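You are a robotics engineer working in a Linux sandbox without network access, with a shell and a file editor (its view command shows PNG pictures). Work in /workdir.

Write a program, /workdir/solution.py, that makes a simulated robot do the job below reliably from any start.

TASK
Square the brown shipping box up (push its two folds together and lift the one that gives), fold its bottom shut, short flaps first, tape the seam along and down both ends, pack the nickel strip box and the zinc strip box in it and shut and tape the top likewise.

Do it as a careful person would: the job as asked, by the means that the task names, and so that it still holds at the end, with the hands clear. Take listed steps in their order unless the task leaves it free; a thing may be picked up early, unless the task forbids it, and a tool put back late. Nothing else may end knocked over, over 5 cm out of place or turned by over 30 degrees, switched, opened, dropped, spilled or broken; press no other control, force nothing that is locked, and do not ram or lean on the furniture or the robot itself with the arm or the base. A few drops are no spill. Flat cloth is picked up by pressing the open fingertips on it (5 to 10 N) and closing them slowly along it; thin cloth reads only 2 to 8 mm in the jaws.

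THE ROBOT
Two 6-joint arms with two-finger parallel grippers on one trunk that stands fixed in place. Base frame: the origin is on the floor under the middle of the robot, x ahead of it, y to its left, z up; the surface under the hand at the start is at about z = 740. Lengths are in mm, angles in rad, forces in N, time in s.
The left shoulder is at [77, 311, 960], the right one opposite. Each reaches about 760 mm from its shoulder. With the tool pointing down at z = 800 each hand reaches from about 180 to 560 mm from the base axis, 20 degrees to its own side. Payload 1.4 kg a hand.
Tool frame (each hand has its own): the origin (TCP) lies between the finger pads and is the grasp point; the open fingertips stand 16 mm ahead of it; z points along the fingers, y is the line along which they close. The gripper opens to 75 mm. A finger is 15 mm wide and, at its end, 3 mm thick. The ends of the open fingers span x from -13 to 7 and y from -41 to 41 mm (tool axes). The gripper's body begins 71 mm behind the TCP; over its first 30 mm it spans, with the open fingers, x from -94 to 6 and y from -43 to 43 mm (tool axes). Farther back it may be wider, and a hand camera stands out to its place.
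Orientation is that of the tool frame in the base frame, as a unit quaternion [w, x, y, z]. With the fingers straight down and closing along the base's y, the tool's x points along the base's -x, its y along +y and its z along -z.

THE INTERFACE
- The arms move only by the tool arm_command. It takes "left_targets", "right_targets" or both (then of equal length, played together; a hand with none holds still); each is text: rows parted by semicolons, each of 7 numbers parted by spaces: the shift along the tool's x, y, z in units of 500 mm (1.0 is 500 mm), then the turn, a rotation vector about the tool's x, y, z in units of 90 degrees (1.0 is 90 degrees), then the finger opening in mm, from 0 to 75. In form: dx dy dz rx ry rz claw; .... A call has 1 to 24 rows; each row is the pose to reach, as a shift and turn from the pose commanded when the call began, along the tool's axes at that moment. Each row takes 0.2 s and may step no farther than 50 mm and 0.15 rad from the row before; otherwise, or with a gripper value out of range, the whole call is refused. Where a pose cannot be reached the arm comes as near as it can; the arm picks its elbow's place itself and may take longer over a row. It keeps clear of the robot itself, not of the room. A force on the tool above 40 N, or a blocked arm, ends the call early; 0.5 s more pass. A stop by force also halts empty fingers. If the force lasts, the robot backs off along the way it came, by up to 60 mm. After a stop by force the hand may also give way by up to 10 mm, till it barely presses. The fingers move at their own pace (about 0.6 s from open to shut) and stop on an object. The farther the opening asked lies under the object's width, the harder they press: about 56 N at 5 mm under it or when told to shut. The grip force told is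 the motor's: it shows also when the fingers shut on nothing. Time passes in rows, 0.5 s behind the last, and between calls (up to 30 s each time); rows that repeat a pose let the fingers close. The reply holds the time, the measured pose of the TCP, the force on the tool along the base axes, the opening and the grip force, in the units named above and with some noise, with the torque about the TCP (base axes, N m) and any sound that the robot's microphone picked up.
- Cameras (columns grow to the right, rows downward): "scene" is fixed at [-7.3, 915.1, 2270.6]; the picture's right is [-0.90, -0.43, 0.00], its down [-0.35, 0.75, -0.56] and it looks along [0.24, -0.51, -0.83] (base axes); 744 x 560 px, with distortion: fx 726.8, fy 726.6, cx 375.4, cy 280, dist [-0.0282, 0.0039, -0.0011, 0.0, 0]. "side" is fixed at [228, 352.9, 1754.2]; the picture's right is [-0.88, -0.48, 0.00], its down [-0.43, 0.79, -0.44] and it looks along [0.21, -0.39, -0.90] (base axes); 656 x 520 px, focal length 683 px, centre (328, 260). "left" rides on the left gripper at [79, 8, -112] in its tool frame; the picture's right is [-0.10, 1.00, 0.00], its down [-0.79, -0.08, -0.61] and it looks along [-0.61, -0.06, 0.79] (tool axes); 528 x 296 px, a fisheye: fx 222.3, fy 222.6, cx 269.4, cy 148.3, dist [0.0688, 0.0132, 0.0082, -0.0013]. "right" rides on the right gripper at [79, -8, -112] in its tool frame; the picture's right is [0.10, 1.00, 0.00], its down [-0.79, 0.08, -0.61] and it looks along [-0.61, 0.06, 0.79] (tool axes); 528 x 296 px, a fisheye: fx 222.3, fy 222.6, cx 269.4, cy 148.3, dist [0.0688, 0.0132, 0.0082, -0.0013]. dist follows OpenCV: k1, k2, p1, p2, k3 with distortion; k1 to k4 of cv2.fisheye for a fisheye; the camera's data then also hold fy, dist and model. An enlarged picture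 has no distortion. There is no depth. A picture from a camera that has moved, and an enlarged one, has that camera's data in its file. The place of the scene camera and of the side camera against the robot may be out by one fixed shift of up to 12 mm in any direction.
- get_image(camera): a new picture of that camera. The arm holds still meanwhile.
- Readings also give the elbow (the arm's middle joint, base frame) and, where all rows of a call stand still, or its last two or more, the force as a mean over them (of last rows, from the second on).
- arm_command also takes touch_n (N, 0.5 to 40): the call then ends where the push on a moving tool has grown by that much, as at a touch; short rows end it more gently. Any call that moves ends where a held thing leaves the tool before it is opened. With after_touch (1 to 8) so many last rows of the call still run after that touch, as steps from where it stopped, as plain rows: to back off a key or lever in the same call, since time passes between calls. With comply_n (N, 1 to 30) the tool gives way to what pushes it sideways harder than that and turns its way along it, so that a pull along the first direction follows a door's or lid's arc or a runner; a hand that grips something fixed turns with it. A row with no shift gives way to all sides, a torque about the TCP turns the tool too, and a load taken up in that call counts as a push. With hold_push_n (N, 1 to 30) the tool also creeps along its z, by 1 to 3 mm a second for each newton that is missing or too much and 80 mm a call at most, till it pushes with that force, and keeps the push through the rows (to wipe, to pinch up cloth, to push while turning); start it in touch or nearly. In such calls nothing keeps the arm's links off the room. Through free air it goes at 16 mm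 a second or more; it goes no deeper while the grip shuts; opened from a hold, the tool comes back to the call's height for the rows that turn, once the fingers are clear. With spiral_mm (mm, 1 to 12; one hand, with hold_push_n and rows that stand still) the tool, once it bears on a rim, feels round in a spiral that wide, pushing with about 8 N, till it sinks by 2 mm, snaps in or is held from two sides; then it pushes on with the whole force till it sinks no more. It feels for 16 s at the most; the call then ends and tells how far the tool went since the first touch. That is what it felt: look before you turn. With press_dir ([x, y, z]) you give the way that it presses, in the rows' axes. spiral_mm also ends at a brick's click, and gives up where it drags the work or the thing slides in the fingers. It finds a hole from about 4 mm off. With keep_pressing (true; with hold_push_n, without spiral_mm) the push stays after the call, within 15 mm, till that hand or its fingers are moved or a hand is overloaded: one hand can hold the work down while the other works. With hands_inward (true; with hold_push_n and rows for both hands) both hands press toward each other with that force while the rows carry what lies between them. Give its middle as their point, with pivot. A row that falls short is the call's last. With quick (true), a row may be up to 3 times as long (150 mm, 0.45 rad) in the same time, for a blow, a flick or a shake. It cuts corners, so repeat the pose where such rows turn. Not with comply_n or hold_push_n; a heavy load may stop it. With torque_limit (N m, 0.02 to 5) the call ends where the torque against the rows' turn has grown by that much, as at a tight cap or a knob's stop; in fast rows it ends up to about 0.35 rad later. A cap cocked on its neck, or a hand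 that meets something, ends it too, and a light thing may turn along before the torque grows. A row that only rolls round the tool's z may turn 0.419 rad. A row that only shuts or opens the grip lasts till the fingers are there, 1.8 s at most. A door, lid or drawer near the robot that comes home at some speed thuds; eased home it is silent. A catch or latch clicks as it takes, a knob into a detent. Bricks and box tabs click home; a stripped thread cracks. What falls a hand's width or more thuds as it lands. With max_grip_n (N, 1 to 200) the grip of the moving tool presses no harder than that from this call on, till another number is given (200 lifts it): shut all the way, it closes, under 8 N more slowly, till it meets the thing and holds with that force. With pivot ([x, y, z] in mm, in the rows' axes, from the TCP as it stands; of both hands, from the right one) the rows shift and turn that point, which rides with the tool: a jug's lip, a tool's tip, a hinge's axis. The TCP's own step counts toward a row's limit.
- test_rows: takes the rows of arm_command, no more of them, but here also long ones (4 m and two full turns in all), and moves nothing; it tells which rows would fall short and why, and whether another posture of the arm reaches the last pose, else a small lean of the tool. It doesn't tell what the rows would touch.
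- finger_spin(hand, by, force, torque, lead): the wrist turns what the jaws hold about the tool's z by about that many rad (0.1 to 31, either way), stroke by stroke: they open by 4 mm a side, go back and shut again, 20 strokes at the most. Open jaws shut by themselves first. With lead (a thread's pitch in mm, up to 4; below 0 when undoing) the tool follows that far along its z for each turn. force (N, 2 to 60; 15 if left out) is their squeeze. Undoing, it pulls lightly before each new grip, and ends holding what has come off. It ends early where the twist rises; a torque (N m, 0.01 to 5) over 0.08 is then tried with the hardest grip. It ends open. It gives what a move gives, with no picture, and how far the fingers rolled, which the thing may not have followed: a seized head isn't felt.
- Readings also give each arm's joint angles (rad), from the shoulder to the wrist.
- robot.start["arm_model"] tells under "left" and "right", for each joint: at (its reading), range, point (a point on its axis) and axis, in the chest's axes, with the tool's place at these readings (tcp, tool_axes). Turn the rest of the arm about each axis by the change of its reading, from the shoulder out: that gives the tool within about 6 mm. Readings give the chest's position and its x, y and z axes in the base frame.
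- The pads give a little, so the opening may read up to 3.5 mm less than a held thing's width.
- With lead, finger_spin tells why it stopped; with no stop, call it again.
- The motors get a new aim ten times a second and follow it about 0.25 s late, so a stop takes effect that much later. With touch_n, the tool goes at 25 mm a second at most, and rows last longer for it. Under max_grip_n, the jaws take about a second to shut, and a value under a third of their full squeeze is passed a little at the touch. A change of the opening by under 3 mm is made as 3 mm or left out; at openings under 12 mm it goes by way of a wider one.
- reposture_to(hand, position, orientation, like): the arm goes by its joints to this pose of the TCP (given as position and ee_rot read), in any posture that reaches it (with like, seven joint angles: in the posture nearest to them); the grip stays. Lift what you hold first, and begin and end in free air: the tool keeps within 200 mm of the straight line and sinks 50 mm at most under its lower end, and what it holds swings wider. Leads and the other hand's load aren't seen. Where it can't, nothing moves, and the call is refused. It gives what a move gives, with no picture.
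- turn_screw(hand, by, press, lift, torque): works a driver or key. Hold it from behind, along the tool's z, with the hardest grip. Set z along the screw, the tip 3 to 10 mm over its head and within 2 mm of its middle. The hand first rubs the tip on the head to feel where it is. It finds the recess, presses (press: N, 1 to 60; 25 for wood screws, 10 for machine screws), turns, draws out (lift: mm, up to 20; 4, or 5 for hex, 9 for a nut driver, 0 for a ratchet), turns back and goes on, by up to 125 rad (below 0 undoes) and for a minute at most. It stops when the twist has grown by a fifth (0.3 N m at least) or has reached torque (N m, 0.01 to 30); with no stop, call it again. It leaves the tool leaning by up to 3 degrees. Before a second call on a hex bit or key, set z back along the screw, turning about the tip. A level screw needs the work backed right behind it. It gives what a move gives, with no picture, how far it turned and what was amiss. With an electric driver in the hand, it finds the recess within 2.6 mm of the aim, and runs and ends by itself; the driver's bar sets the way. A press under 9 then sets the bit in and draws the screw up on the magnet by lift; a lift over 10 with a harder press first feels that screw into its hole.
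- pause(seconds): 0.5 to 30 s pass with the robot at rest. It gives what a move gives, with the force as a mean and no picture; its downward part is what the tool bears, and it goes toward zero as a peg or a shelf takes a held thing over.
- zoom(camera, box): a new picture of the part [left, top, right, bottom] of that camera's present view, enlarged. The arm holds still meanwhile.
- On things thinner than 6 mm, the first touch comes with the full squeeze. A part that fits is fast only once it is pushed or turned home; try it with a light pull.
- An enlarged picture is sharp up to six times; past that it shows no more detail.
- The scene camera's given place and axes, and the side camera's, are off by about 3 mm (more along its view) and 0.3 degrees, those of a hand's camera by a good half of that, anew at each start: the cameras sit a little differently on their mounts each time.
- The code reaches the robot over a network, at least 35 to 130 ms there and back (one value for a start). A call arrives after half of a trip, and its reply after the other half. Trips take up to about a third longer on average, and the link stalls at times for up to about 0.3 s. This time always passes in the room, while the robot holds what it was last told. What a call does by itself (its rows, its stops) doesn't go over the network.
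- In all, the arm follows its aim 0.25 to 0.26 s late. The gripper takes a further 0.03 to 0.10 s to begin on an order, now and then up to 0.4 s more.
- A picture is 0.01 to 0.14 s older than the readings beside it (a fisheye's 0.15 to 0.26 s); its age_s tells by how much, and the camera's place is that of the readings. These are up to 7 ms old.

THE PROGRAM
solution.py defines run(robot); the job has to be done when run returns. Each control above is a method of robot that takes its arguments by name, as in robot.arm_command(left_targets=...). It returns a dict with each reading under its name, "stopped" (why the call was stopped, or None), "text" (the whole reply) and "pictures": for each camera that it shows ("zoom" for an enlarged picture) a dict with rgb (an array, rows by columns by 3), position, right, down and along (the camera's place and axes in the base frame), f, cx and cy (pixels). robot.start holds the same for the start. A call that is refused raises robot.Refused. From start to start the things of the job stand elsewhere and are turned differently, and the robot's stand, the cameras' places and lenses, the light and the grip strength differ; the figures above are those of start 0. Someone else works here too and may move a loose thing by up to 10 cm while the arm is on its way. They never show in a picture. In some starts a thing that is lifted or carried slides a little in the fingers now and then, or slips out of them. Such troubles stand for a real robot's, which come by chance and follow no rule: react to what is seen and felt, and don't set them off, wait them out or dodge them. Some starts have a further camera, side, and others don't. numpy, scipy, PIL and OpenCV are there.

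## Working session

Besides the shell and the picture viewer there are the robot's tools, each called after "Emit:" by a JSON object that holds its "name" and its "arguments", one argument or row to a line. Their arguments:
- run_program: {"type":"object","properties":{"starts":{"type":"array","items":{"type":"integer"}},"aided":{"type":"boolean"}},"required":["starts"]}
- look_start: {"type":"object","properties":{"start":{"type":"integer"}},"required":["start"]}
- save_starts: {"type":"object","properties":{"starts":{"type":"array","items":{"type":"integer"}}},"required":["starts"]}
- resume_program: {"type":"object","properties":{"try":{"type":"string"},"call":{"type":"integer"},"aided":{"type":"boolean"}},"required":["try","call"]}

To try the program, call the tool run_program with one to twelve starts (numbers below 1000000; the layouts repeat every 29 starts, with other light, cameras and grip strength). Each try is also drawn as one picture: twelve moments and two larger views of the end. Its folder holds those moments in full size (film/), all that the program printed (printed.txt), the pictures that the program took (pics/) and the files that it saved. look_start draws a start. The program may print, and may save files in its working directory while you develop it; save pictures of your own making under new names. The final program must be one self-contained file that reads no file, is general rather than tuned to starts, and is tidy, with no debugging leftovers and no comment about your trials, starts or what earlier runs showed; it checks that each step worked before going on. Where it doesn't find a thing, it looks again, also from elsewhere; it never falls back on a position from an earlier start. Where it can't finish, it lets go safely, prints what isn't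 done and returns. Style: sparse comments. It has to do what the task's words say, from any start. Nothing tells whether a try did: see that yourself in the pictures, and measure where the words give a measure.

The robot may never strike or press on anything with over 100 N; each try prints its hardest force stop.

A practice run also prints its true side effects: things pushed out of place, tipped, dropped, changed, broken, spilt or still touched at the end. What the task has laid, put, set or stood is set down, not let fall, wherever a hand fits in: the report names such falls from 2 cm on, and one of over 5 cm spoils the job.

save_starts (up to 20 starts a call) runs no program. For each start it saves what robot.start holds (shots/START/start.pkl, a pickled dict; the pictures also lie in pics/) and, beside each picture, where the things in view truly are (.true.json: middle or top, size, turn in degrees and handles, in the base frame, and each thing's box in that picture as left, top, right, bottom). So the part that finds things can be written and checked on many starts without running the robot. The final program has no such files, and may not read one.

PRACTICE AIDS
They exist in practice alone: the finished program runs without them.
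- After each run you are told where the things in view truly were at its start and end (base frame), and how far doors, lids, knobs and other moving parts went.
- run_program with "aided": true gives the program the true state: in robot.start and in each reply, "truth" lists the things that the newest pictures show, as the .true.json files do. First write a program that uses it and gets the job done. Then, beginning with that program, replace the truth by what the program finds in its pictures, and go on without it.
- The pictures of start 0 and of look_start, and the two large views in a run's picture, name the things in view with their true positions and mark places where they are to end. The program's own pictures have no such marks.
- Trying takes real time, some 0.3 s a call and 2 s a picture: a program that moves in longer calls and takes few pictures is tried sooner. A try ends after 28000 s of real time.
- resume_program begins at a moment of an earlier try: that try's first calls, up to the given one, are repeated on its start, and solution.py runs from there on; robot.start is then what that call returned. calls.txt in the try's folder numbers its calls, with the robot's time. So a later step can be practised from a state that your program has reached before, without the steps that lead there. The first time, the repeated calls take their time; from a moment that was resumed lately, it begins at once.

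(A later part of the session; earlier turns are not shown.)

```bash
cd /workdir; cat src/c_see.py src/d_things.py src/e_job.py; cat dev/dbg.py; cat tools/mk.sh tools/starts.py; cat solution.py
```

```text
# ---------------------------------------------------------------- seeing

# Each colour as a depth in u = log(R/G), v = log(B/G): positive inside.
COLOURS = {
    "card": lambda u, v: np.minimum(u - v - 0.35, 0.45 - u - v),
    "red": lambda u, v: np.minimum(u - 0.55, u + v - 0.4),
    "nickel": lambda u, v: np.minimum(v - u - 0.42, -0.17 - u),
    "zinc": lambda u, v: np.minimum(-0.55 - u - v, -0.25 - u),
    "table": lambda u, v: np.minimum(np.minimum(-0.1 - u - v, 0.5 + u + v), 0.3 - np.abs(u - v)),
}
CARD_CHROMA = vec(0.27, -0.33)
# Spreads of the six joint offsets, the base shift, and the camera's shift and turn on its mount.
HAND_ERROR = np.r_[rad([0.5, 0.7, 0.7, 2.5, 2.5, 2.5]), [0.8] * 3, [1.7] * 3, rad([0.17] * 3)]
HAND_PLAY = np.r_[rad([0.08, 0.12, 0.12, 0.3, 0.35, 0.3]), [0.5] * 3, [0.1] * 3, rad([0.03] * 3)]
FIXED_ERROR = np.r_[[0] * 9, [8] * 3, rad([0.3] * 3)]
FIXED_PLAY = FIXED_ERROR / 4


class Eye:
    def __init__(self, name, arm=None):
        self.name, self.arm, self.mount_error, self.cast = name, arm, np.zeros(6), np.zeros(2)
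        self.play = HAND_PLAY if arm else FIXED_PLAY
        self.spread = np.diag(HAND_ERROR if arm else FIXED_ERROR)
        if arm:  # the readings are true near the middle of an arm's reach
            p, _, axes, points = arm.chain.links(arm.chain.solve(vec(300, 300 * arm.side, 800), DOWN)[0])
            self.spread[6:9, :6] = -np.cross(axes, p - points).T * HAND_ERROR[:6]

    @property
    def error(self):
        return np.r_[self.arm.error if self.arm else np.zeros(9), self.mount_error]

    @error.setter
    def error(self, values):
        self.mount_error = values[9:]
        if self.arm:
            self.arm.error = values[:9]


class View:
    def __init__(self, eye, picture, arms):
        self.eye, self.lens = eye, {k: v for k, v in picture.items() if k != "rgb"}
        self.p, self.R = vec(*picture["position"]), aim(vec(*picture["along"]), vec(*picture["right"]))
        if eye.arm:
            self.joints = eye.arm.joints
            p, R = eye.arm.chain.pose(self.joints)
            self.mount = R.T @ (self.p - p), R.T @ self.R
        else:
            self.mount = self.p, self.R
        self.settle(eye.error)
        rgb = cv2.GaussianBlur(picture["rgb"].astype(np.float32), (0, 0), 0.8) + 4
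        self.chroma, self.light = np.log(rgb[..., ::2] / rgb[..., 1:2]), rgb.max(2)
        hidden = np.zeros(rgb.shape[:2], np.uint8)
        for arm in arms:
            for i, part in enumerate(arm.parts(arm.joints + arm.error[:6], arm.gap)):
                part = part[(part - self.p) @ self.R[:, 2] > 0.1 * norm(part - self.p, axis=1)]
                if len(part) > 2 and (arm is not eye.arm or i < 3):
                    cv2.fillConvexPoly(hidden, cv2.convexHull(np.int32(self.project(part))), 1)
        self.clear = (cv2.dilate(hidden, np.ones((7, 7))) == 0) & (cv2.erode(self.light, np.ones((3, 3))) > 14)

    def settle(self, error):
        """Sets the camera's pose for these errors; returns how it shifts and turns with each."""
        p, R, J = np.zeros(3), np.eye(3), np.zeros((6, 15))
        if self.eye.arm:
            p, R, axes, points = self.eye.arm.chain.links(self.joints + error[:6])
            J[:3, :6], J[3:, :6] = np.cross(axes, p + R @ self.mount[0] - points).T, axes.T
        J[:3, 6:9], J[:3, 9:12], J[3:, 12:] = np.eye(3), R, R
        self.p, self.R = p + error[6:9] + R @ (self.mount[0] + error[9:12]), R @ rot(error[12:]) @ self.mount[1]
        return J

    def project(self, points):
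        lens, local = self.lens, (points - self.p) @ self.R
        if lens.get("model") == "fisheye":
            r = norm(local[:, :2], axis=1) + 1e-9
            a = np.minimum(np.arctan2(r, local[:, 2]), 1.5)
            flat = local[:, :2] * (a * np.polyval([*lens["dist"][::-1], 1], a * a) / r)[:, None]
        else:
            k1, k2, p1, p2, k3 = lens.get("dist", np.zeros(5))
            x, y = np.clip(local[:, :2] / np.maximum(local[:, 2:], 1), -1.5, 1.5).T
            r = x * x + y * y
            gain = np.polyval([k3, k2, k1, 1], r) + 2 * p1 * y + 2 * p2 * x
            flat = np.c_[x * gain + p2 * r, y * gain + p1 * r]
        return flat * (lens["f"], lens.get("fy", lens["f"])) + (lens["cx"], lens["cy"])

    def depth(self, colour):
        """How far inside a colour each pixel is; NaN where the robot is in the way."""
        u, v = np.moveaxis(self.chroma - self.eye.cast, 2, 0)
        return np.where(self.clear, COLOURS[colour](u, v), np.nan).astype(np.float32)

    def outline(self, blocks, spacing):
        """Points on the silhouette of the blocks: block index, place in it, pixel and outward normal."""
        index, place, along = [], [], []
        for i, j in product(range(len(blocks)), range(3)):
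            n = int(2 * norm(blocks[i, j + 1]) / spacing + 0.5)
            for a, b, t in product((-1, 1), (-1, 1), (np.arange(n) + 0.5) / max(n, 1) * 2 - 1):
                index.append(i)
                place.append((1, *np.roll((t, a, b), j)))
                along.append(unit(blocks[i, j + 1]))
        index, place = np.array(index), np.array(place)
        points = np.einsum("nk,nkd->nd", place, blocks[index])
        rays = points - self.p
        out = np.cross(rays, along)
        out *= (0.3 * norm(rays, axis=1) / self.lens["f"] / (norm(out, axis=1) + 1e-9))[:, None]
        plus, minus = hits(self.p, rays + out, blocks), hits(self.p, rays - out, blocks)
        keep = plus != minus
        points, out = points[keep], (out * np.where(plus, -1, 1)[:, None])[keep]
        pixels = self.project(points)
        tangent = self.project(points + np.array(along)[keep]) - pixels
        normal = tangent[:, ::-1] * (1, -1) / (norm(tangent, axis=1)[:, None] + 1e-9)
        normal *= np.sign(((self.project(points + out) - pixels) * normal).sum(1))[:, None]
        return index[keep], place[keep], pixels, normal


def sample(image, pixels):
    if not pixels.size:
        return np.zeros(pixels.shape[:2])
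    pixels = pixels.astype(np.float32)
    return cv2.remap(image, pixels[..., 0], pixels[..., 1], cv2.INTER_LINEAR, borderValue=np.nan)


def edge_offsets(depth, pixels, normals, reach):
    """Along each normal, how far off the colour ends; NaN where it doesn't, and whether it was in view."""
    t = np.arange(-reach - 2, reach + 3)
    d = sample(depth, pixels[:, None] + normals[:, None] * t[:, None])
    ends = (d[:, :-3] > 0) & (d[:, 1:-2] > 0) & (d[:, 2:-1] <= 0) & (d[:, 3:] <= 0)
    offsets = np.where(ends, t[1:-2] + d[:, 1:-2] / np.maximum(d[:, 1:-2] - d[:, 2:-1], 1e-6), np.inf)
    offsets = offsets[np.arange(len(d)), np.abs(offsets).argmin(1)]
    return np.where(np.isinf(offsets), np.nan, offsets), np.isfinite(d[:, reach:reach + 5]).all(1)


class Fit:
    """Fits a shape's silhouette to the edges of its colour in some views, with the play of each camera.

    `x` are the shape's parameters, `spread` how well they are known, `score` the share of the outline that fits.
    With `calibrate`, the errors of the arms and cameras are found along with them."""

    def __init__(self, shape, x, spread, views, colour, calibrate=False, reaches=(24, 16, 10, 6, 4, 3, 3), spacing=9):
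        x, spread, n = vec(*x), vec(*spread), len(x)
        eyes = list(dict.fromkeys(view.eye for view in views)) if calibrate else []
        size = n + 15 * (len(views) + len(eyes))
        maps = np.zeros((len(views), 15, size))
        for i, view in enumerate(views):
            maps[i, :, n + 15 * i:n + 15 * i + 15] = np.diag(view.eye.play)
            if calibrate:
                j = n + 15 * (len(views) + eyes.index(view.eye))
                maps[i, :, j:j + 15] = view.eye.spread
        depths, z = [view.depth(colour) for view in views], np.zeros(size)
        for reach in reaches:
            now = x + z[:n] * spread
            blocks = shape(now)
            changes = np.array([shape(now + 0.01 * d) - blocks for d in np.diag(spread)]) * 100
            H, g, self.counts = np.eye(size), -z, []
            for view, depth, A in zip(views, depths, maps):
                twist = view.settle(A @ z + (0 if calibrate else view.eye.error)) @ A
                index, place, pixels, normals = view.outline(blocks, spacing)
                offsets, shown = edge_offsets(depth, pixels, normals, reach)
                found = np.isfinite(offsets)
                self.counts.append(((np.abs(offsets[shown]) < 2).sum(), shown.sum()))
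                index, place, pixels, normals, offsets = (a[found] for a in (index, place, pixels, normals, offsets))
                points = np.einsum("nk,nkd->nd", place, blocks[index])
                slope = np.stack([((view.project(points + d) - pixels) * normals).sum(1) for d in np.eye(3)], 1)
                J = -np.c_[slope, np.cross(points - view.p, slope)] @ twist
                J[:, :n] = np.einsum("nk,pnkd,nd->np", place, changes[:, index], slope)
                weight = 1 / (1 + (offsets * 4 / reach) ** 2) / (0.8 + reach / 8) ** 2
                H, g = H + (J.T * weight) @ J, g + (J.T * weight) @ offsets
            z = z + np.linalg.solve(H, g)
        self.x, self.spread = x + z[:n] * spread, np.sqrt(np.diag(np.linalg.inv(H))[:n]) * spread
        self.blocks = shape(self.x)
        self.matched, shown = np.sum(self.counts, axis=0)
        self.score = self.matched / max(shown, 15)
        self.play = norm(z[n:n + 15 * len(views)].reshape(-1, 15), axis=1)
        self.errors = {eye: eye.spread @ e for eye, e in zip(eyes, z[size - 15 * len(eyes):].reshape(-1, 15))}
        for view in views:
            view.settle(view.eye.error)


CELL = 5
GRID = np.stack(np.meshgrid(np.arange(0, 900, CELL), np.arange(-800, 600, CELL), indexing="ij"), 2)


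def plan_view(views, colour, height):
    """How many of the views show a colour at each point of a level grid."""
    points = np.dstack([GRID, np.full(GRID.shape[:2], height)]).reshape(-1, 3)
    return sum(np.float32(sample(view.depth(colour), view.project(points).reshape(GRID.shape)) > 0) for view in views)


def search(blocks, views, colour, yaws, near=(400, -100), within=480):
    """The place and turn on the table at which most of a shape shows its colour."""
    pitch = norm(np.ptp(corners(blocks), axis=0)) / 14
    points = np.vstack([b[0] + np.array(list(product(*[np.linspace(-0.9, 0.9, 2 + int(2 * norm(h) / pitch))
                                                       for h in b[1:]]))) @ b[1:] for b in blocks])
    points = points[np.unique(np.round(points / pitch * 2), axis=0, return_index=True)[1]]
    points[:, 2] = np.round(points[:, 2] / 12) * 12
    votes = {z: np.pad(plan_view(views, colour, TABLE + z) - plan_view(views, "table", TABLE + z) / 2, 60)
             for z in np.unique(points[:, 2])}
    far, best = 1e4 * (norm(GRID - vec(*near), axis=2) > within), (-np.inf, None)
    for yaw in yaws:
        total = -far
        for (i, j), z in zip(np.round((points @ Rz(yaw).T)[:, :2] / CELL).astype(int) + 60, points[:, 2]):
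            total = total + votes[z][i:i + GRID.shape[0], j:j + GRID.shape[1]]
        if total.max() > best[0]:
            best = total.max(), vec(*GRID.reshape(-1, 2)[total.argmax()], yaw)
    return best[1]


# ---------------------------------------------------------------- the things

LONG, SHORT, CARD, FLAP = 200.0, 140.0, 3.5, 70.4
HINGE = (46.0, 42.0)  # of the long and short flaps, from the middle of the walls
FLAP_WIDTH = (195.0, 132.0)


def carton(shear=90, upper=(0, 0, 0, 0), lower=(0, 0, 0, 0)):
    """Walls and flaps about the middle of the box, x along the long walls; sides in the order -y, +x, +y, -x."""
    edges = [LONG * X, SHORT * vec(cos(shear), sin(shear), 0)]
    blocks = []
    for i in range(4):
        sign, kind = 1 if i < 2 else -1, i % 2
        along = unit(edges[kind]) * sign
        out = cross(along, Z)
        middle = edges[1 - kind] * (sign if kind else -sign) / 2 + out * CARD / 2
        blocks.append([middle, edges[kind] / 2 + along, out * CARD / 2, Z * HINGE[kind]])
        for end, angle in ((1, upper[i]), (-1, lower[i])):
            tip = Z * end * cos(angle) - out * sin(angle)
            blocks.append([middle + Z * end * HINGE[kind] + tip * FLAP / 2, along * FLAP_WIDTH[kind] / 2,
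                           cross(along, tip) * CARD / 2, tip * FLAP / 2])
    return np.array(blocks)


def lying(shear=2.3):
    """The box on a long wall, its bottom towards -x; the origin is under the middle of that wall."""
    blocks = carton(shear)
    blocks[:, 0] += vec(cos(shear), sin(shear), 0) * SHORT / 2 + Y * CARD
    return blocks @ np.c_[-Y, Z, -X].T


def on_table(blocks, x):
    return placed(blocks, Rz(x[2]), vec(x[0], x[1], TABLE))


def disc(centre, radius, half):
    return [block(centre, (radius * cos(15), radius * sin(15), half), Rz(a)) for a in range(0, 180, 30)]


STRIP = np.array([block((0, 0, 18), (50, 26, 18))])
# The gun as it lies, x towards its head: the red handle and hub, then all of it.
GUN_RED = np.array([block((-88, -16.5, 29), (64, 10, 15)), *disc((36, 9.5, 54.5), 36, 1)])
GUN = np.array([GUN_RED[0], *disc((37, 9, 29), 54, 29), block((105, -42, 29), (50, 21, 29))])


# ---------------------------------------------------------------- the job

CAMERA = vec(79, 0, -112)
# Camera places and picture headings that between them show each joint's offset.
SURVEY = {"right": [((220, -300, 1080), 90), ((380, -100, 1080), 90), ((150, -200, 1160), 90),
                    ((150, -200, 1080), 270), ((300, -200, 1080), 270), ((380, -200, 1080), 300)],
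          "left": [((300, 200, 1020), 60), ((380, 100, 1080), 60), ((220, 0, 1080), 60),
                   ((220, -100, 1080), 210), ((300, -100, 1080), 240), ((300, 100, 1080), 240)]}


def viewpoint(place, target, up=180, gap=75):
    """The goal that puts the hand's camera at a place, with the target clear of the fingers."""
    return Goal(place, aim(vec(*target) - place, vec(cos(up), sin(up), 0)) @ Ry(20), gap, at=CAMERA)


class Job(Arms):
    def __init__(self, robot):
        super().__init__(robot)
        self.eyes = {arm: Eye(arm.name, arm) for arm in self.both}
        self.eyes["scene"] = Eye("scene")
        self.obstacles["leaflet"] = [block((820, 0, 880), (270, 900, 140))]
        self.obstacles["things"] = [block((400, 0, TABLE), (900, 900, 80))]

    def look(self, who):
        eye = self.eyes[who]
        return View(eye, self.call("get_image", camera=eye.name)["pictures"][eye.name], self.both)

    def survey(self):
        for arm in self.both:
            self.anchor(arm)
        views = [self.look(who) for who in self.eyes]
        x = search(lying(), views, "card", range(-90, 90, 6))
        target = on_table(lying(), x)[:, 0].mean(0)
        self.park()
        views = []
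        for arm in self.both:
            for place, up in SURVEY[arm.name]:
                goal = viewpoint(place, target, up)
                if arm.solve(goal)[1] > 0:
                    self.travel(arm, goal, hold=2)
                    views.append(self.look(arm))
            self.park(arm)
        views.append(self.look("scene"))
        return x, views


import sys,os,pickle,glob,json,time
sys.path.insert(0,'/workdir/dev')
from prog import *
np.set_printoptions(precision=2,suppress=True,linewidth=170)
def ii(v): return '('+','.join('%.0f'%a for a in np.ravel(v))+')'
def ff(v): return '('+','.join('%.1f'%a for a in np.ravel(v))+')'
def rgbof(v):
    g=1/np.maximum(np.exp(v.chroma).max(2),1)*v.light
    return np.clip(np.dstack([np.exp(v.chroma[...,1])*g,g,np.exp(v.chroma[...,0])*g])*1.25,0,255).astype(np.uint8)
def draw(v,blocks=None,colour='card',s=1,text=''):
    im=rgbof(v);im[~v.clear]=im[~v.clear]//2+np.uint8([50,0,0]);im=cv2.resize(im,None,fx=s,fy=s,interpolation=cv2.INTER_CUBIC)
    if blocks is not None:
        _,_,px,n=v.outline(blocks,9);o,sh=edge_offsets(v.depth(colour),px,n,3)
        for p,e,k in zip(px,o,sh): cv2.circle(im,tuple(np.int32(((p+.5)*s-.5)*8)),8,(0,255,0) if abs(e)<2 else (0,0,255) if k else (255,255,0),-1,cv2.LINE_AA,3)
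    cv2.putText(im,text,(4,14),0,.5,(0,255,255));return im
def sheet(ims,cols=3,path='/workdir/view/b.png',w=528,h=296):
    ims=[cv2.resize(i,(int(i.shape[1]*h/i.shape[0]),h),interpolation=cv2.INTER_AREA) for i in ims];ims=[np.pad(i[:,:w],((0,0),(0,max(0,w-i.shape[1])),(0,0))) for i in ims]
    ims+=[ims[0]*0]*(-len(ims)%cols);cv2.imwrite(path,np.vstack([np.hstack(ims[i:i+cols]) for i in range(0,len(ims),cols)]))
def things(s):
    T={}
    for f in glob.glob('/workdir/shots/%d/pics/*.true.json'%s): T.update({t['name'].replace('brown shipping ',''):t for t in json.load(open(f))['things']})
    return T
DRY=bool(os.environ.get('DRY'))
def quiet():
    if not DRY: sys.stdout=open('log.txt','w',buffering=1)
def armstr(a):
    return '%s%s e%s g%.0f q%s'%(a.name[0].upper(),ii(a.point(a.goal.at)),ii(a.lag()),a.gap,ii(deg(a.joints)))
class Dev(Job):
    n=0;verbose=True
    def __init__(s,robot):
        s.truth={};s.note(robot.start);super().__init__(robot)
    def note(s,r):
        for t in r.get('truth',[]): s.truth[t['name'].replace('brown shipping ','')]=t
    def call(s,control,**k):
        s.n+=1;r=super().call(control,**k);s.note(r)
        if r.get('heard') or r.get('stopped'): print(s.n,'**',r.get('heard') or '',r.get('stopped') or '')
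        for k_,v in r.items():
            if 'reach' in k_: print(s.n,'**',k_,str(v)[:120])
        return r
    def move(s,paths,**k):
        for a,p in paths.items():
            for g in([p] if isinstance(p,Goal) else p):
                sl=a.solve(g)[1]
                if sl<0: print('  ! slack %.0f'%sl,a.name,ii(g.p),ii(deg(a.solve(g)[0])));break
        super().move(paths,**k)
        if s.verbose: print(s.n,*[armstr(a) for a in paths])
    def save(s,name):
        if DRY: return
        d={k:v for k,v in s.__dict__.items() if k!='robot'};pickle.dump(d,open('ck_%s.pkl'%name,'wb'));print('CHECKPOINT',name,s.n)
def restore(robot,run,name):
    j=Dev.__new__(Dev);j.__dict__=pickle.load(open(glob.glob('/workdir/runs/%s*/ck_%s.pkl'%(run,name))[0],'rb'));j.robot=robot
    if hasattr(robot,'attach'): robot.attach(j)
    return j
#!/bin/bash
cd /workdir; cat src/*.py > dev/prog.py
import sys;sys.path.insert(0,'/workdir/dev')
from dbg import *
def startviews(s):
    st=pickle.load(open('/workdir/shots/%d/start.pkl'%s,'rb'));arms=[Arm(n,st) for n in('left','right')]
    eyes=[Eye('left',arms[0]),Eye('right',arms[1]),Eye('scene')];t=things(s)['box'];tr=vec(*t['centre'][:2],t['yaw']+90)
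    views=[View(e,st['pictures'][e.name],arms) for e in eyes]
    f=Fit(lambda x:on_table(lying(),x),tr,(.3,.3,.2),views,'card',True)
    for v in views:
        v.eye.error=f.errors[v.eye];v.settle(v.eye.error);px=v.project(corners(f.blocks*vec(1,.8,.8,.8)[:,None]))[None]
        ok=sample(v.depth('card'),px)[0]>0;v.eye.cast=np.median(sample(v.chroma,px)[0][ok],0)-CARD_CHROMA
    return views,f
import sys;sys.path.insert(0,'/workdir/dev')
from dbg import *
def run(robot):
    quiet();j=Dev(robot);j.x,j.views=j.survey();j.save('survey')
```

```bash
cd /workdir; cat dev/steps.py
```

```text
from mot2 import *
CAMPOS={'left':V(79,8,-112),'right':V(79,-8,-112)}
RL=Rx(-35)@DOWN;RR=Rx(38)@DOWN;GR=7;aL=(0,-2.5,16);aR=(0,GR/2+2.5,16);a0=(0,2.5,16)
def pop(b,x,yl):
    L,R=b.L,b.R;hR=7
    b.move(left=T((x,yl,790),RL,0,0*Z,aL),right=T((x,yl-350,790),RR,0,0*Z,a0))
    b.move(left=T((x,yl,743),RL,0,-2*Z,aL),right=T((x,yl-350,743),RR,0,-2*Z,a0),step=15,hold=2)
    zt=tipof(R,a0)[2];yl=tipof(L,aL)[1]
    b.move(right=[T((x,yl-348,zt+5),RR,0,0*Z,a0),T((x,yl-324,zt+4),RR,0,0*Z,a0)],step=5)
    yc=tipof(R,a0)[1]
    b.move(right=T((x,yc-6,756),RR,0,0*Z,a0))
    b.move(right=T((x,yc-6,756),RR,GR,0*Z,aR),hold=4)
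    b.move(right=T((x,yc-2,738+hR),RR,GR,-2*Z,aR),step=5,hold=2)
    b.move(right=T((x,yc,738+hR),RR,GR,(0,8,0),aR),left=W(F=(0,-6,-2)))
    print('seat',tipof(R,aR)[1]-yc)
    b.move(right=T((x,yc,738+hR+28),RR,GR,None,aR),step=5)
    b.move(left=W(F=(0,-18,-2)),right=W(F=(0,18,-1.8)),hold=2)
    return yc+135
def arcpt(x,yf,th):
    t=D(th);d=V(0,-np.cos(t),np.sin(t));n=V(0,-np.sin(t),-np.cos(t))
    s=min(18,max(0,th-20)*.4)
    u=d if th>69 else V(0,-np.cos(D(69)),np.sin(D(69)))
    return V(x,yf,742)+135*d-s*u+min(3,s/3)*n
def ori(sg,g,psi):
    d=V(np.sin(D(psi)),0,-np.cos(D(psi)));z=V(0,sg*np.cos(D(g)),0)+np.sin(D(g))*d;y=-np.cross(Y,d)
    return np.c_[np.cross(y,z),y,z]
def flip(b,c0,c1,zmid,look,F=8,lean=50):
    L,R=b.L,b.R;RLf=Rx(-lean)@DOWN;aT=(-6,0,15);hw=[103]
    def pose(c,ps,out,f): return T(c+(hw[0]+out)*Y,RLf,0,-f*Y,aL),T(c-(hw[0]+out)*Y,ori(1,30,ps),56,f*Y,aT)
    def go(seq,**k):
        P=[pose(*s) for s in seq];return b.move(left=[p[0] for p in P],right=[p[1] for p in P],**k)
    l,r=pose(c0+60*Z,55,50,0)
    b.move(left=l);jmove(b,R,r['p'],r['R'],D(V(0,40,150,-60,30,85)),c=56)
    go([(c0,55,25,0),(c0,55,5,0)],step=20)
    go([(c0,55,-4,0),(c0,55,-4,F)],step=4,hold=2);look()
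    hw[0]=(tipof(L,aL)[1]-tipof(R,aT)[1])/2;print('hw',hw)
    seq=[]
    for a in range(0,91,10):
        u=a/90;c=c0+(c1-c0)*u;c[2]=max(c[2]+10,zmid(a));seq.append((c,55-a,0,F))
    go(seq[:2],step=15);look();go(seq[2:5],step=15);look();go(seq[5:],step=15);look()
    go([(c1,-35,0,F)],step=5,hold=2);look()
    go([(c1,-35,0,0),(c1,-35,25,0)],step=8);look()
def boxpose(b):
    for k in list(b.truth):
        if 'wall' in k: del b.truth[k]
    b.pic('side');b.pic('scene');b.angles()
    l,r=V(*b.truth['box left wall']['centre']),V(*b.truth['box right wall']['centre'])
    u=unit((l-r)*[1,1,0]);u*=np.sign(u[1]);yaw=np.degrees(np.arctan2(-u[0],u[1]))
    print('   box',(l+r)/2,yaw)
    return (l+r)/2,yaw
def flip2(b,c0,yaw,c1,zc,F=8,p0=55):
    L,R=b.L,b.R;aT=(6,0,15);hw=[103]
    def pose(c,yw,ps,out,f):
        Q=Rz(yw);u=Q@Y
        return T(c+(hw[0]+out)*u,Q@Rx(-50)@DOWN,0,-f*u,aL),T(c-(hw[0]+out)*u,Q@ori(1,30,ps),56,f*u,aT)
    def go(seq,**k):
        P=[pose(*s) for s in seq];return b.move(left=[p[0] for p in P],right=[p[1] for p in P],**k)
    span=lambda:np.linalg.norm(tipof(L,aL)-tipof(R,aT))
    l,r=pose(c0+60*Z,yaw,p0,50,0)
    b.move(left=l);jmove(b,R,r['p'],r['R'],D(V(0,40,150,-60,30,85)),c=56)
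    go([(c0,yaw,p0,25,0),(c0,yaw,p0,5,0)],step=20)
    go([(c0,yaw,p0,-6,0),(c0,yaw,p0,-6,F)],step=4,hold=2)
    hw[0]=span()/2;print('hw',hw)
    up=V(c0[0],c0[1],zc);up1=V(c1[0],c1[1],zc)
    seq=[(up,yaw,p0,0,F)]+[(up+(up1-up)*a/90,yaw*(1-a/90),p0-a,0,F) for a in (5,15,30,45,60,75,90)]+[(c1,0,p0-90,0,F)]
    ok=True
    for s in seq:
        go([s],step=5,turn=.05);print('   span',span()-2*hw[0])
        if span()<2*hw[0]-8: ok=False;break
    c,yw,ps=s[:3]
    go([(c,yw,ps,0,0),(c,yw,ps,35,0)],step=5)
    go([(V(c[0],c[1],900),yw,ps,50,0)])
    return ok
def standup(b,c,yaw,c1,yaw1,look=lambda:0):
    R=b.R;Q=Rz(yaw);piv=V(c[0],c[1],740)+Q@V(115.5,-15,0)
    def Rp(p,yw): return Rz(yw)@aim((np.cos(D(p)),0,-np.sin(D(p))),-Y)
    sg=np.sign(-Rp(55,0)[2,1])
    def hook(a,p,depth,gap,off=(0,0,0)): return T(piv+Q@(Ry(a)@V(-231,0,143)+off),Rp(p,yaw),gap,at=(0,sg*gap/2,16-depth))
    b.move(right=hook(0,60,0,75,(-20,0,70)))
    b.move(right=[hook(0,55,15,75,(-15,0,0)),hook(0,40,48,75,(-4,0,-3))],step=15);look()
    b.move(right=[hook(a,40-a,50,g) for a,g in((5,60),(10,45),(15,28),(20,12))],step=10);look()
    b.move(right=W(c=0),hold=4);look()
    E0=piv+Q@Ry(20)@V(-231,0,143);m0=E0+Q@Ry(20)@V(115.5,15,-71.5)
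    def carry(a,m,yw,lift):
        m=V(m[0],m[1],740+lift+73*np.cos(D(a))+115.5*np.sin(D(a)))
        return T(m+Rz(yw)@Ry(a)@V(-115.5,-15,71.5),Rp(a,yw),0,at=(0,0,16-50))
    b.move(right=[carry(20,m0,yaw,12)]+[carry(a,m0+(c1-m0)*(a-20)/70,yaw+(yaw1-yaw)*max(0,a-40)/50,15) for a in range(30,91,10)],step=20);look()
    b.move(right=carry(90,c1,yaw1,-1),step=5,hold=2);look()
    b.move(right=W(c=40),hold=3);b.move(right=W(R.gp+65*Z,Rz(30)@Ry(-14)@Rz(-30)@R.gR));look()
def standing(b):
    b.pic('side');b.pic('scene');b.angles();t=b.truth
    l,r=V(*t['box left wall']['centre']),V(*t['box right wall']['centre'])
    u=unit((l-r)*[1,1,0]);u*=np.sign(u@V(1,1,0));c=(l+r)/2;c[2]=901
    print('   box',c,np.degrees(np.arctan2(u[1],u[0])));return c,u
def flap(c,o,hw,r,th,lean,F=0,side=0,xs=1):
    H=c+o*hw+side*np.cross(Z,o);t=D(th);d=Z*np.cos(t)-o*np.sin(t);n=o*np.cos(t)+Z*np.sin(t)
    z=-Z*np.cos(D(lean))-o*np.sin(D(lean))
    return T(H+r*d+3*n,aim(z,o if xs==1 else xs),0,-F*n,(0,0,15))
def fl(c,o,hw,r,th,lean,F=0,dx=-35,pitch=0,gap=0):
    s=np.cross(Z,o);s*=np.sign(s[0]);H=c+o*hw+dx*s;t=D(th);d=Z*np.cos(t)-o*np.sin(t);n=o*np.cos(t)+Z*np.sin(t)
    z=(-Z*np.cos(D(lean))-o*np.sin(D(lean)))*np.cos(D(pitch))+s*np.sin(D(pitch))
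    return T(H+r*d+3*n,aim(z,-s),gap,-F*n,(0,0,14))
def turnbox(b,c,u,c1,top=972):
    R=b.R;yaw=np.degrees(np.arctan2(-u[0],u[1]))
    def pose(m,yw,dz,g=None,p=0): return T(V(m[0],m[1],top-45+dz)+Rz(yw)@V(-72,0,0),Ry(-p)@Rz(yw)@aim(-Z,-Y),g)
    b.move(right=[pose(c,yaw,62,45),pose(c,yaw,0)],step=20,hold=2);b.move(right=W(c=0),hold=4)
    b.move(right=[pose(c,yaw,12)]+[pose(c+(c1-c)*k/6,yaw+(-90-yaw)*k/6,12) for k in range(1,7)]+[pose(c1,-90,-1)],step=15,hold=2)
    b.move(right=W(c=40),hold=3);b.move(right=pose(c1,-90,62,None,15))
RP=Rz(-35)@Ry(-25)@DOWN
aP=(0,0,16)
PARKR=T((280,-350,980),Ry(-10)@DOWN,0);PARKL=T((280,300,980),Ry(-10)@DOWN,0)
BETA=35
GRT=Ry(-BETA)@DOWN;GP=V(-195,33.5,-8);GAT=GRT.T@-GP
def takegun(b):
    R=b.R;g=b.truth['red tape gun'];G=Rz(g['yaw']);C=V(*g['centre'])+G@V(141.5,-50.5,0);P=C+G@GP
    b.move(right=[W(P-G@GRT[:,2]*90,G@GRT,60)]);b.move(right=W(P),step=15,hold=2)
    b.move(right=W(c=0),hold=4)
    R.mass=.45;R.com=GRT.T@(V(-110,55,0)-GP)
    b.move(right=W(P+180*Z),step=15,hold=2)
    return P,G
def gunpose(c,u,s,z,al,F=(0,0),dy=0):
    psi=np.degrees(np.arctan2(-u[1],-u[0]))
    return T(c-u*s+Z*z+dy*np.cross(Z,u),gunR(psi,al)@GRT,at=GAT,F=-u*F[0]-Z*F[1])
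def across(c,u,s,y,z,F=0,lean=55,yaw=0):
    v=np.cross(Z,u);R=Rz(yaw)@aim(-Z*np.cos(D(lean))-v*np.sin(D(lean)),-u)
    return T(c-u*s+v*y+Z*z,R,0,-F*Z,(0,-2.5,15))
def longflaps(b,c,u,look):
    L,R=b.L,b.R;v=np.cross(Z,u)
    def P(sg,*s): return fl(c,sg*v,72,*s,dx=0,pitch=10)
    def go(seq,**k): b.move(left=[P(1,*s) for s in seq],right=[P(-1,*s) for s in seq],**k)
    prog=lambda:72-(tipof(L)-tipof(R))@v/2
    go([(95,-35,45,0)]);go([(68,-25,45,0),(64,-10,45,0)],step=15)
    go([(62,0,45,0),(62,15,45,5),(62,22,45,7)],step=6,hold=3);print('   prog',prog())
    if prog()<20:
        go([(60,20,45,12)],step=6,hold=3)
        for k in range(60):
            if prog()>27 or DRY: break
            b.call('pause',seconds=4)
        print('   waited',4*k,prog())
    go([(60,35,45,7),(58,45,45,7),(55,60,45,6),(52,75,45,6),(50,90,45,7)],step=6);b.call('pause',seconds=12);look()
    m=(tipof(L)+tipof(R))/2;c=c+v*((m-c)@v);print('   seam',c);t=c+2*Z
    b.move(left=[P(1,54,a,45,0) for a in(70,45)]+[across(t,u,70,10,62),across(t,u,70,-9,52)],step=15)
    b.move(left=[across(t,u,70,-9,30,0),across(t,u,70,-9,10,4),across(t,u,70,-9,0,9)],step=8,hold=2);look()
    b.move(right=[W(F=0*Z),P(-1,70,45,45,0)],left=W(F=-13*Z),step=15);b.move(right=PARKR);look()
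    return t
def closedbox(b):
    t=b.truth['box'];u=Rz(t['yaw'])@X;v=np.cross(Z,u);c=V(*t['centre'])
    k=np.sign(v@(V(*b.truth['box back wall']['centre'])-c));c=c+72*k*v;c[2]+=48;return c,u*np.sign(u[0])
def gunlook(b,p=1):
    b.pic('side');c,u=closedbox(b)
    if p:
        b.pic('left');b.zoomat('side',c+40*u,300)
    b.angles();P,G=trueroller(b);v=np.cross(Z,u);M=np.array([-u,v,Z])
    print('     roller s,y,z true',ii(M@(P-c)),'read',ii(M@(tipof(b.R,GAT)-c)),'axis',ii(np.degrees(M@G[:,2])[[0,2]]),'al %.0f'%np.degrees(np.arctan2(-G[2,0],G[:,0]@u)),{k:v for k,v in b.r.items() if 'sound' in k or 'heard' in k})
def actual(h):
    _,_,A,P=h.chain.fk(h.qd,True);J=np.cross(A,h.gp+h.gR@h.at-P)
    C=J.T@(J/KP[:,None])/1000
    return h.F-np.linalg.solve(C,tipof(h,h.at)-h.gp-h.gR@h.at)
class Gun:
    def __init__(s,b,c,u): s.b,s.c,s.u=b,c,u;s.v=np.cross(Z,u);s.M=np.array([-u,s.v,Z]);s.dF=np.zeros(3)
    def pos(s): return s.M@(tipof(s.b.R,GAT)-s.c)
    def go(s,x,z,al,ang=None,Fn=4,pull=3,y=0,gain=.7,hold=1):
        R=s.b.R;w=gunpose(s.c,s.u,x,z,al,dy=y)
        if ang is None: w['F']=np.zeros(3);s.dF[:]=0
        else:
            n=-s.u*np.cos(D(ang))-Z*np.sin(D(ang));t=Z*np.cos(D(ang))-s.u*np.sin(D(ang))
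            w['F']=n*Fn+t*(pull+s.dF[0])+s.v*s.dF[1]
        v,s.b.verbose=s.b.verbose,False;r=s.b.move(right=w,step=7,hold=hold);s.b.verbose=v
        F=actual(R)
        if ang is not None:
            s.dF[:2]=np.clip(s.dF[:2]+gain*V((F-R.F)@t,(F-R.F)@s.v),-4,4)
        print(s.b.n,'goal',ii((x,y,z)),'at',ii(s.pos()),'F',(s.M@F).round(1),'dF',s.dF[:2].round(1),r.get('heard') or '',r['stopped'] or '',[v[:70] for k,v in r.items() if 'reach' in k] or '')
HL=99;RR_=17;QA=np.pi/2*RR_
def path(g):
    # roller centre, by distance g from the middle of the top: point, inward normal, tangent (s,z)
    a=abs(g);k=1 if g>=0 else -1
    if a<=HL: p,t=V(a,RR_),0
    elif a<=HL+QA: t=(a-HL)/RR_;p=V(HL+RR_*np.sin(t),RR_*np.cos(t))
    else: t=np.pi/2;p=V(HL+RR_,-(a-HL-QA))
    return p*[k,1],-V(k*np.sin(t),np.cos(t)),V(np.cos(t),-k*np.sin(t))
def along(s,z):
    a=abs(s);k=1 if s>=0 else -1
    if a<=HL and z>-4: return s
    if z<=0: return k*(HL+QA-z)
    return k*(HL+RR_*np.arctan2(a-HL,z))
ALPHA=([-200,-135,-90,0,95,200],[85,84,74,55,37,37])
class Gun2:
    def __init__(s,b,c,u):
        s.b=b;s.frame(c,u);s.off=np.zeros(3);s.Ft=0;s.steer=0;s.Fv=0;s.g=None
    def frame(s,c,u): s.c,s.u=c,u;s.v=np.cross(Z,u);s.M=np.array([-u,s.v,Z])
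    def pos(s): return s.M@(tipof(s.b.R,GAT)-s.c)+s.off
    def put(s,x,y,z,al,F=(0,0,0),n=None,hold=0,step=7):
        psi=np.degrees(np.arctan2(-s.u[1],-s.u[0]))
        w=T(s.c+s.M.T@(V(x,y,z)-s.off),Rz(-s.steer*n)@gunR(psi,al)@GRT if np.isscalar(n) else gunR(psi,al)@GRT,at=GAT,F=s.M.T@V(*F))
        if n is not None and not np.isscalar(n): w=T(s.c+s.M.T@(V(x,y,z)-s.off),rot(s.M.T@n,D(s.steer))@gunR(psi,al)@GRT,at=GAT,F=s.M.T@V(*F))
        v,s.b.verbose=s.b.verbose,False;r=s.b.move(right=w,step=step,hold=hold);s.b.verbose=v
        if r.get('heard') or r['stopped']: print(s.b.n,'  **',r.get('heard'),r['stopped'])
        return r
    def look(s,zoom=False,fix=True):
        if DRY: return
        b=s.b;b.pic('side');c,u=closedbox(b)
        if zoom: b.zoomat('side',c+40*u,300);b.pic('left')
        P,G=trueroller(b)
        if fix: s.frame(c,u)
        t=s.M@(P-s.c);o=t-(s.pos()-s.off)
        if fix: s.off=o if s.g is None else (s.off+o)/2
        g=lambda n:b.truth.get('box '+n+' bottom flap',{}).get('now',np.nan)
        print('      true',ii(t),'off',ii(o),'axis',ii(np.degrees(s.M@G[:,2])[[0,2]]),'al %.0f'%np.degrees(np.arctan2(-G[2,0],G[:,0]@u)),'box',ii(c),'%.0f/%.0f'%(g('front'),g('back')))
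    def roll(s,to,Fn=5,d=4,most=40,every=5):
        a=s.pos();g=along(a[0],a[2]);out=[]
        if DRY and s.g is not None: g=s.g
        for k in range(most):
            if g>=to-1: break
            p0,n0,_=path(g);en=np.clip((a[[0,2]]-p0)@n0,-8,8)*.8
            s.g=g+d;p,n,t=path(s.g);p=p+en*n;F=n*((2.5 if HL-2<abs(s.g)<HL+QA+4 else Fn)-.6*max(0,s.Ft-3))+t*s.Ft
            s.steer=np.clip(a[1]*.8,-6,6)
            s.put(p[0],0,p[1],np.interp(s.g,*ALPHA),(F[0],s.Fv,F[1]),-V(n[0],0,n[1]))
            a=s.pos();g=along(a[0],a[2]) if not DRY else s.g
            s.Ft=np.clip(s.Ft+np.clip(.12*(s.g-g),-1,.5),-1,6)
            out.append('%.0f/%.0f/%.0f:%.1f'%(g,a[1],(a[[0,2]]-path(g)[0])@path(g)[1],s.Ft))
            if len(out)==every: print(s.b.n,*out);out=[];s.look();a=s.pos();g=along(a[0],a[2]) if not DRY else s.g
        print(s.b.n,*out)
        return g>=to-1
def putgun(b,P,G):
    R=b.R;jmove(b,R,P+170*Z,G@GRT,D(V(-45,0,115,36,62,-43)))
    b.move(right=[W(P+30*Z),W(P+1*Z)],step=12,hold=2);R.mass=0;b.move(right=W(P),hold=1);b.move(right=W(c=60),hold=3);b.move(right=W(P-G@GRT[:,2]*40+60*Z),step=15)
def Rf(ps,g):
    B=Z*np.cos(D(ps))+X*np.sin(D(ps));z=-Y*np.cos(D(g))+B*np.sin(D(g));x=-(B*np.cos(D(g))+Y*np.sin(D(g)));return np.c_[x,np.cross(z,x),z]
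def turnover(b,c,u,c1,look,F=12,gap=70,d=44):
    L,R=b.L,b.R;yaw=np.degrees(np.arctan2(u[1],u[0]));hw=[73,73];aR=(0,2.5,15)
    def pose(m,yw,ps,g,out=0,f=F):
        Q=Rz(yw);v=Q@Y
        return T(m+(hw[0]+out)*v,Q@Rf(ps,g),gap,-f*v,(np.clip(g*1.4-1,-8,6),0,15)),T(m-(hw[1]+out)*v,Q@Rx(50)@Ry(-10)@DOWN,0,f*v,aR)
    def go(seq,**k):
        P=[pose(*s) for s in seq];return b.move(left=[p[0] for p in P],right=[p[1] for p in P],**k)
    span=lambda:np.linalg.norm(tipof(L,L.at)-tipof(R,R.at))
    m0=c-d*Z;m1=V(c1[0],c1[1],740+d);up=V(m0[0],m0[1],920)
    l,r=pose(m0+70*Z,yaw,0,-15,50,0);jmove(b,L,l['p'],l['R'],D(V(-30,30,120,-40,150,0)),c=gap);b.move(right=r)
    go([(m0,yaw,0,-15,30,0),(m0,yaw,0,-15,6,0)],step=20);look()
    go([(m0,yaw,0,-15,-5,0),(m0,yaw,0,-15,-5,F)],step=4,hold=2)
    v=np.cross(Z,u);hw[:]=(tipof(L,L.at)-m0)@v,(m0-tipof(R,R.at))@v;s0=span();print('hw',hw,s0);look()
    def mid(k): return V(*(m0+(m1-m0)*k)[:2],920)
    for seq in([(up,yaw,0,-12)],[(mid(.1),0,30,-5),(mid(.15),0,60,0)],[(mid(.25),0,90,2),(mid(.4),0,105,10),(mid(.6),0,120,25)],[(mid(.85),0,150,42),(mid(1),0,180,50)],[(m1+20*Z,0,180,50)],[(m1-2*Z,0,180,50)]):
        go(seq,step=8,turn=.06);print('   span',span()-s0);look()
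        if span()<s0-15: return False
    go([(m1,0,180,50,0,0),(m1,0,180,50,25,0)],step=5);go([(m1+150*Z,0,180,50,60,0)]);look()
    return True
def turnover(b,c,u,c1,look,F=7,gap=70,d=46):
    L,R=b.L,b.R;yaw=np.degrees(np.arctan2(u[1],u[0]));hw=[73,73];aR=(0,2.5,15);bias=np.zeros((2,3))
    def pose(m,yw,ps,g,out=0,f=F):
        Q=Rz(yw);v=Q@Y
        return T(m+(hw[0]+out)*v+bias[0],Q@Rf(ps,g),gap,-f*v,(np.clip(g*1.4-1,-8,6),0,15)),T(m-(hw[1]+out)*v+bias[1],Q@Rx(45)@Ry(-10)@DOWN,0,f*v,aR)
    def go(seq,**k):
        P=[pose(*s) for s in seq];return b.move(left=[p[0] for p in P],right=[p[1] for p in P],**k)
    span=lambda:np.linalg.norm(tipof(L,L.at)-tipof(R,R.at))
    m0=c-d*Z;m1=V(c1[0],c1[1],740+d)
    l,r=pose(m0+70*Z,yaw,0,-15,50,0);jmove(b,L,l['p'],l['R'],D(V(-30,30,120,-40,150,0)),c=gap);b.move(right=r)
    go([(m0,yaw,0,-15,30,0),(m0,yaw,0,-15,6,0)],step=20)
    go([(m0,yaw,0,-15,-5,0),(m0,yaw,0,-15,-5,F)],step=4,hold=2)
    v=np.cross(Z,u);hw[:]=(tipof(L,L.at)-m0)@v,(m0-tipof(R,R.at))@v;s0=span();print('hw',hw,s0);look()
    K=np.array([(0,m0[2],1,0,-15),(0,920,1,0,-12),(.1,925,0,30,-5),(.15,925,0,60,0),(.25,920,0,90,2),(.4,920,0,105,10),(.6,910,0,120,25),(.85,880,0,150,42),(1,830,0,180,50),(1,m1[2]-2,0,180,50)]);N=[5,4,4,4,2,3,5,5,4]
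    b.verbose=False
    for i,n in enumerate(N):
        o=[]
        for j in range(1,n+1):
            k,z,yw,ps,g=K[i]+(K[i+1]-K[i])*j/n;m=m0+(m1-m0)*k;m[2]=z
            go([(m,yaw*yw,ps,g)],step=8,turn=.07,hold=0)
            e=np.array([tipof(h,h.at)-h.gp-h.gR@h.at for h in(L,R)])+bias
            v=Rz(yaw*yw)@Y;e-=np.outer(e@v,v)
            if z>m1[2]+15: bias[:]=np.clip(bias-.6*e,-25,25)
            o.append('%s%s %.0f %.0f;'%(ii(e[0,[0,2]]),ii(e[1,[0,2]]),span()-s0,(actual(R)-actual(L))@v/2))
        print(b.n,ps,*o);look()
        if span()<s0-15: return False
    b.verbose=True
    go([(m1,0,180,50,0,0),(m1,0,180,50,25,0)],step=5);go([(m1+150*Z,0,180,50,60,0)]);look()
    return True
def rollover(b,c,u,c1,look,F=9,s=72,d=66,lean=45):
    L,R=b.L,b.R;yaw=np.degrees(np.arctan2(u[1],u[0]));hw=[73,73];bias=np.zeros((2,3))
    def pose(m,yw,out=0,f=F):
        Q=Rz(yw);v=Q@Y
        return [T(m+k*(hw[i]+out)*v+bias[i],Q@Rx(-k*lean)@Ry(-10)@DOWN,0,-k*f*v,(0,-k*2.5,15)) for i,k in enumerate((1,-1))]
    def go(seq,**k):
        P=[pose(*s) for s in seq];return b.move(left=[p[0] for p in P],right=[p[1] for p in P],**k)
    span=lambda:np.linalg.norm(tipof(L,L.at)-tipof(R,R.at))
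    m0=c-d*Z-s*u
    go([(m0+110*Z,yaw,50,0),(m0,yaw,30,0),(m0,yaw,6,0)],step=20)
    go([(m0,yaw,-5,0),(m0,yaw,-5,F)],step=4,hold=2)
    v=np.cross(Z,u);hw[:]=(tipof(L,L.at)-m0)@v,(m0-tipof(R,R.at))@v;s0=span();print('hw',hw,s0);look()
    r=np.hypot(102+s,d)
    K=[(m0[0],m0[1],m0[2],yaw),(m0[0]+15,m0[1],900,yaw),(m0[0]+30,m0[1],955,yaw),(290,c1[1],955,0),(300,c1[1],740+r-4,0)]
    K+=[(300+r*np.sin(D(a))*k,c1[1],736+r*np.cos(D(a)),0) for a,k in((20,1),(40,1),(55,.97))]+[(c1[0]+s,c1[1],740+d-2,0)]
    K=np.array(K);b.verbose=False
    for i in range(len(K)-1):
        o=[];n=int(np.ceil(np.linalg.norm(K[i+1,:3]-K[i,:3])/18))
        for j in range(1,n+1):
            k=K[i]+(K[i+1]-K[i])*j/n
            go([(k[:3],k[3])],step=8,turn=.07,hold=0)
            e=np.array([tipof(h,h.at)-h.gp-h.gR@h.at for h in(L,R)])+bias
            v=Rz(k[3])@Y;e-=np.outer(e@v,v);e-=e.mean(0)
            bias[:]=np.clip(bias-.6*e,-25,25)
            o.append('%s %.0f %.0f;'%(ii(2*e[0,[0,2]]),span()-s0,(actual(R)-actual(L))@v/2))
        print(b.n,ii(k),*o);look()
        if span()<s0-15: return False
    b.verbose=True
    go([(k[:3],0,0,0),(k[:3],0,25,0)],step=5);go([(k[:3]+150*Z,0,60,0)]);look()
    return True
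def sidestand(b,c,yaw,c1,yaw1,look):
    # c: middle of the closed end of the box that lies on its end wall
    R=b.R;gp=V(-124,72,50);gR=aim(X*np.cos(D(5))-Z*np.sin(D(5)),-Z)
    corners=np.array([(x,0,z) for x in(0,-164) for z in(-102,102)],float);mid=V(-70,0,0)
    def pose(m,yw,a,lift,back=0,gap=None):
        B=Rz(yw)@Ry(a);o=V(m[0],m[1],0)-B@mid;o[2]=740+lift-(corners@B.T)[:,2].min()
        return W(o+B@(gp-back*X),B@gR,gap)
    m0=c+Rz(yaw)@mid;w=pose(m0,yaw,0,25,62,60)
    jmove(b,R,w['p'],w['R'],D(V(60,20,130,-30,30,50)),c=60)
    b.move(right=[pose(m0,yaw,0,0,62),pose(m0,yaw,0,0)],step=15,hold=2);look();b.move(right=W(c=0),hold=4)
    b.move(right=[pose(m0,yaw,0,15)]+[pose(m0+(c1-m0)*a/90,yaw+(yaw1-yaw)*max(0,a-30)/60,a,20) for a in range(15,91,15)],step=15);look()
    b.move(right=pose(c1,yaw1,90,-1),step=6,hold=2);look()
    b.move(right=W(c=40),hold=3);b.move(right=W(R.gp+70*Z,Ry(-12)@R.gR));look()
def upright(b):
    b.pic('side');b.pic('scene');b.angles();t=b.truth['box'];v=Rz(t['yaw'])@Y;u=Rz(t['yaw'])@X;c=V(*t['centre'])
    k=np.sign(v@(V(*b.truth['box back wall']['centre'])-c));c=c+72*k*v;c[2]=835;print('   box',c,u);return c,u*np.sign(u@V(1,1,0))
def pack(b,name,c,u,k):
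    L=b.L;t=b.truth[name];P=V(*t['centre'])+4*Z;yaw=(t['yaw']+90)%180-90
    pit=float(np.clip((np.hypot(P[0]-60,P[1]-300)-420)/3,0,30)) if P[0]>280 else -14;G=Ry(-pit)@DOWN
    b.move(left=[W(P+120*Z,Rz(yaw)@G,75),W(P)],step=20,hold=2);b.move(left=W(c=0),hold=4);L.mass=.1
    b.move(left=[W(P+60*Z),W(V(P[0]-10,P[1],950),Rz(yaw)@Ry(-max(pit,12))@DOWN)],step=20,hold=2);print(L.f)
    Q=V(c[0],c[1],768)+u*k*33;y1=np.degrees(np.arctan2(u[1],u[0]))-90
    b.move(left=[W(V(Q[0],Q[1],950),Rz(y1)@Ry(-max(pit,12))@DOWN)],hold=2);b.pic('left')
    b.move(left=[W(V(Q[0],Q[1],850),Rz(y1)@Ry(-max(pit,0))@DOWN),W(Q)],step=12,hold=2);L.mass=0;b.move(left=W(c=64),hold=3);b.pic('left');b.move(left=W(V(Q[0],Q[1],950),Rz(y1)@Ry(-max(pit,12))@DOWN),step=15)
def swing(b,c,u,c1,look,F=9,s=16,d=82,lean=45):
    L,R=b.L,b.R;yaw=np.degrees(np.arctan2(u[1],u[0]));hw=[73,73];bias=np.zeros((2,3))
    def pose(m,yw,out=0,f=F):
        Q=Rz(yw);v=Q@Y
        return [T(m+k*(hw[i]+out)*v+bias[i],Q@Rx(-k*lean)@Ry(-10)@DOWN,0,-k*f*v,(0,-k*2.5,15)) for i,k in enumerate((1,-1))]
    def go(seq,**k):
        P=[pose(*s) for s in seq];return b.move(left=[p[0] for p in P],right=[p[1] for p in P],**k)
    span=lambda:np.linalg.norm(tipof(L,L.at)-tipof(R,R.at))
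    m0=c-d*Z-s*u
    go([(m0+110*Z,yaw,50,0),(m0,yaw,30,0),(m0,yaw,6,0)],step=20)
    go([(m0,yaw,-5,0),(m0,yaw,-5,F)],step=4,hold=2)
    v=np.cross(Z,u);hw[:]=(tipof(L,L.at)-m0)@v,(m0-tipof(R,R.at))@v;s0=span();print('hw',hw,s0);look()
    r=np.hypot(102+s,d);x=c1[0]-60
    K=[(m0[0],m0[1],m0[2],yaw),(m0[0],m0[1],860,yaw),(m0[0],m0[1],885,yaw),(m0[0],m0[1],910,yaw),(m0[0],m0[1],935,yaw),(x,c1[1],935,0),(x,c1[1],905,0),(x,c1[1],740+r*np.cos(D(20)),0)]
    K+=[(x+r*(np.sin(D(a))-np.sin(D(20))),c1[1],738+r*np.cos(D(a)),0) for a in(35,45,np.degrees(np.arccos(d/r)))]
    K=np.array(K);b.verbose=False
    for i in range(len(K)-1):
        o=[];n=int(np.ceil(np.linalg.norm(K[i+1,:3]-K[i,:3])/18))
        for j in range(1,n+1):
            k=K[i]+(K[i+1]-K[i])*j/n
            r_=go([(k[:3],k[3])],step=8,turn=.07,hold=0)
            e=np.array([tipof(h,h.at)-h.gp-h.gR@h.at for h in(L,R)])+bias
            v=Rz(k[3])@Y;e-=np.outer(e@v,v);e-=e.mean(0)
            bias[:]=np.clip(bias-.6*e,-25,25)
            o.append('%s %.0f %.0f%s;'%(ii(2*e[0,[0,2]]),span()-s0,(actual(R)-actual(L))@v/2,r_.get('heard','')))
        print(b.n,ii(k),*o);look()
        if span()<s0-15: return False
    b.verbose=True
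    go([(k[:3],0,0,0),(k[:3],0,25,0)],step=5);go([(k[:3]+150*Z,0,60,0)]);look()
    return True
```

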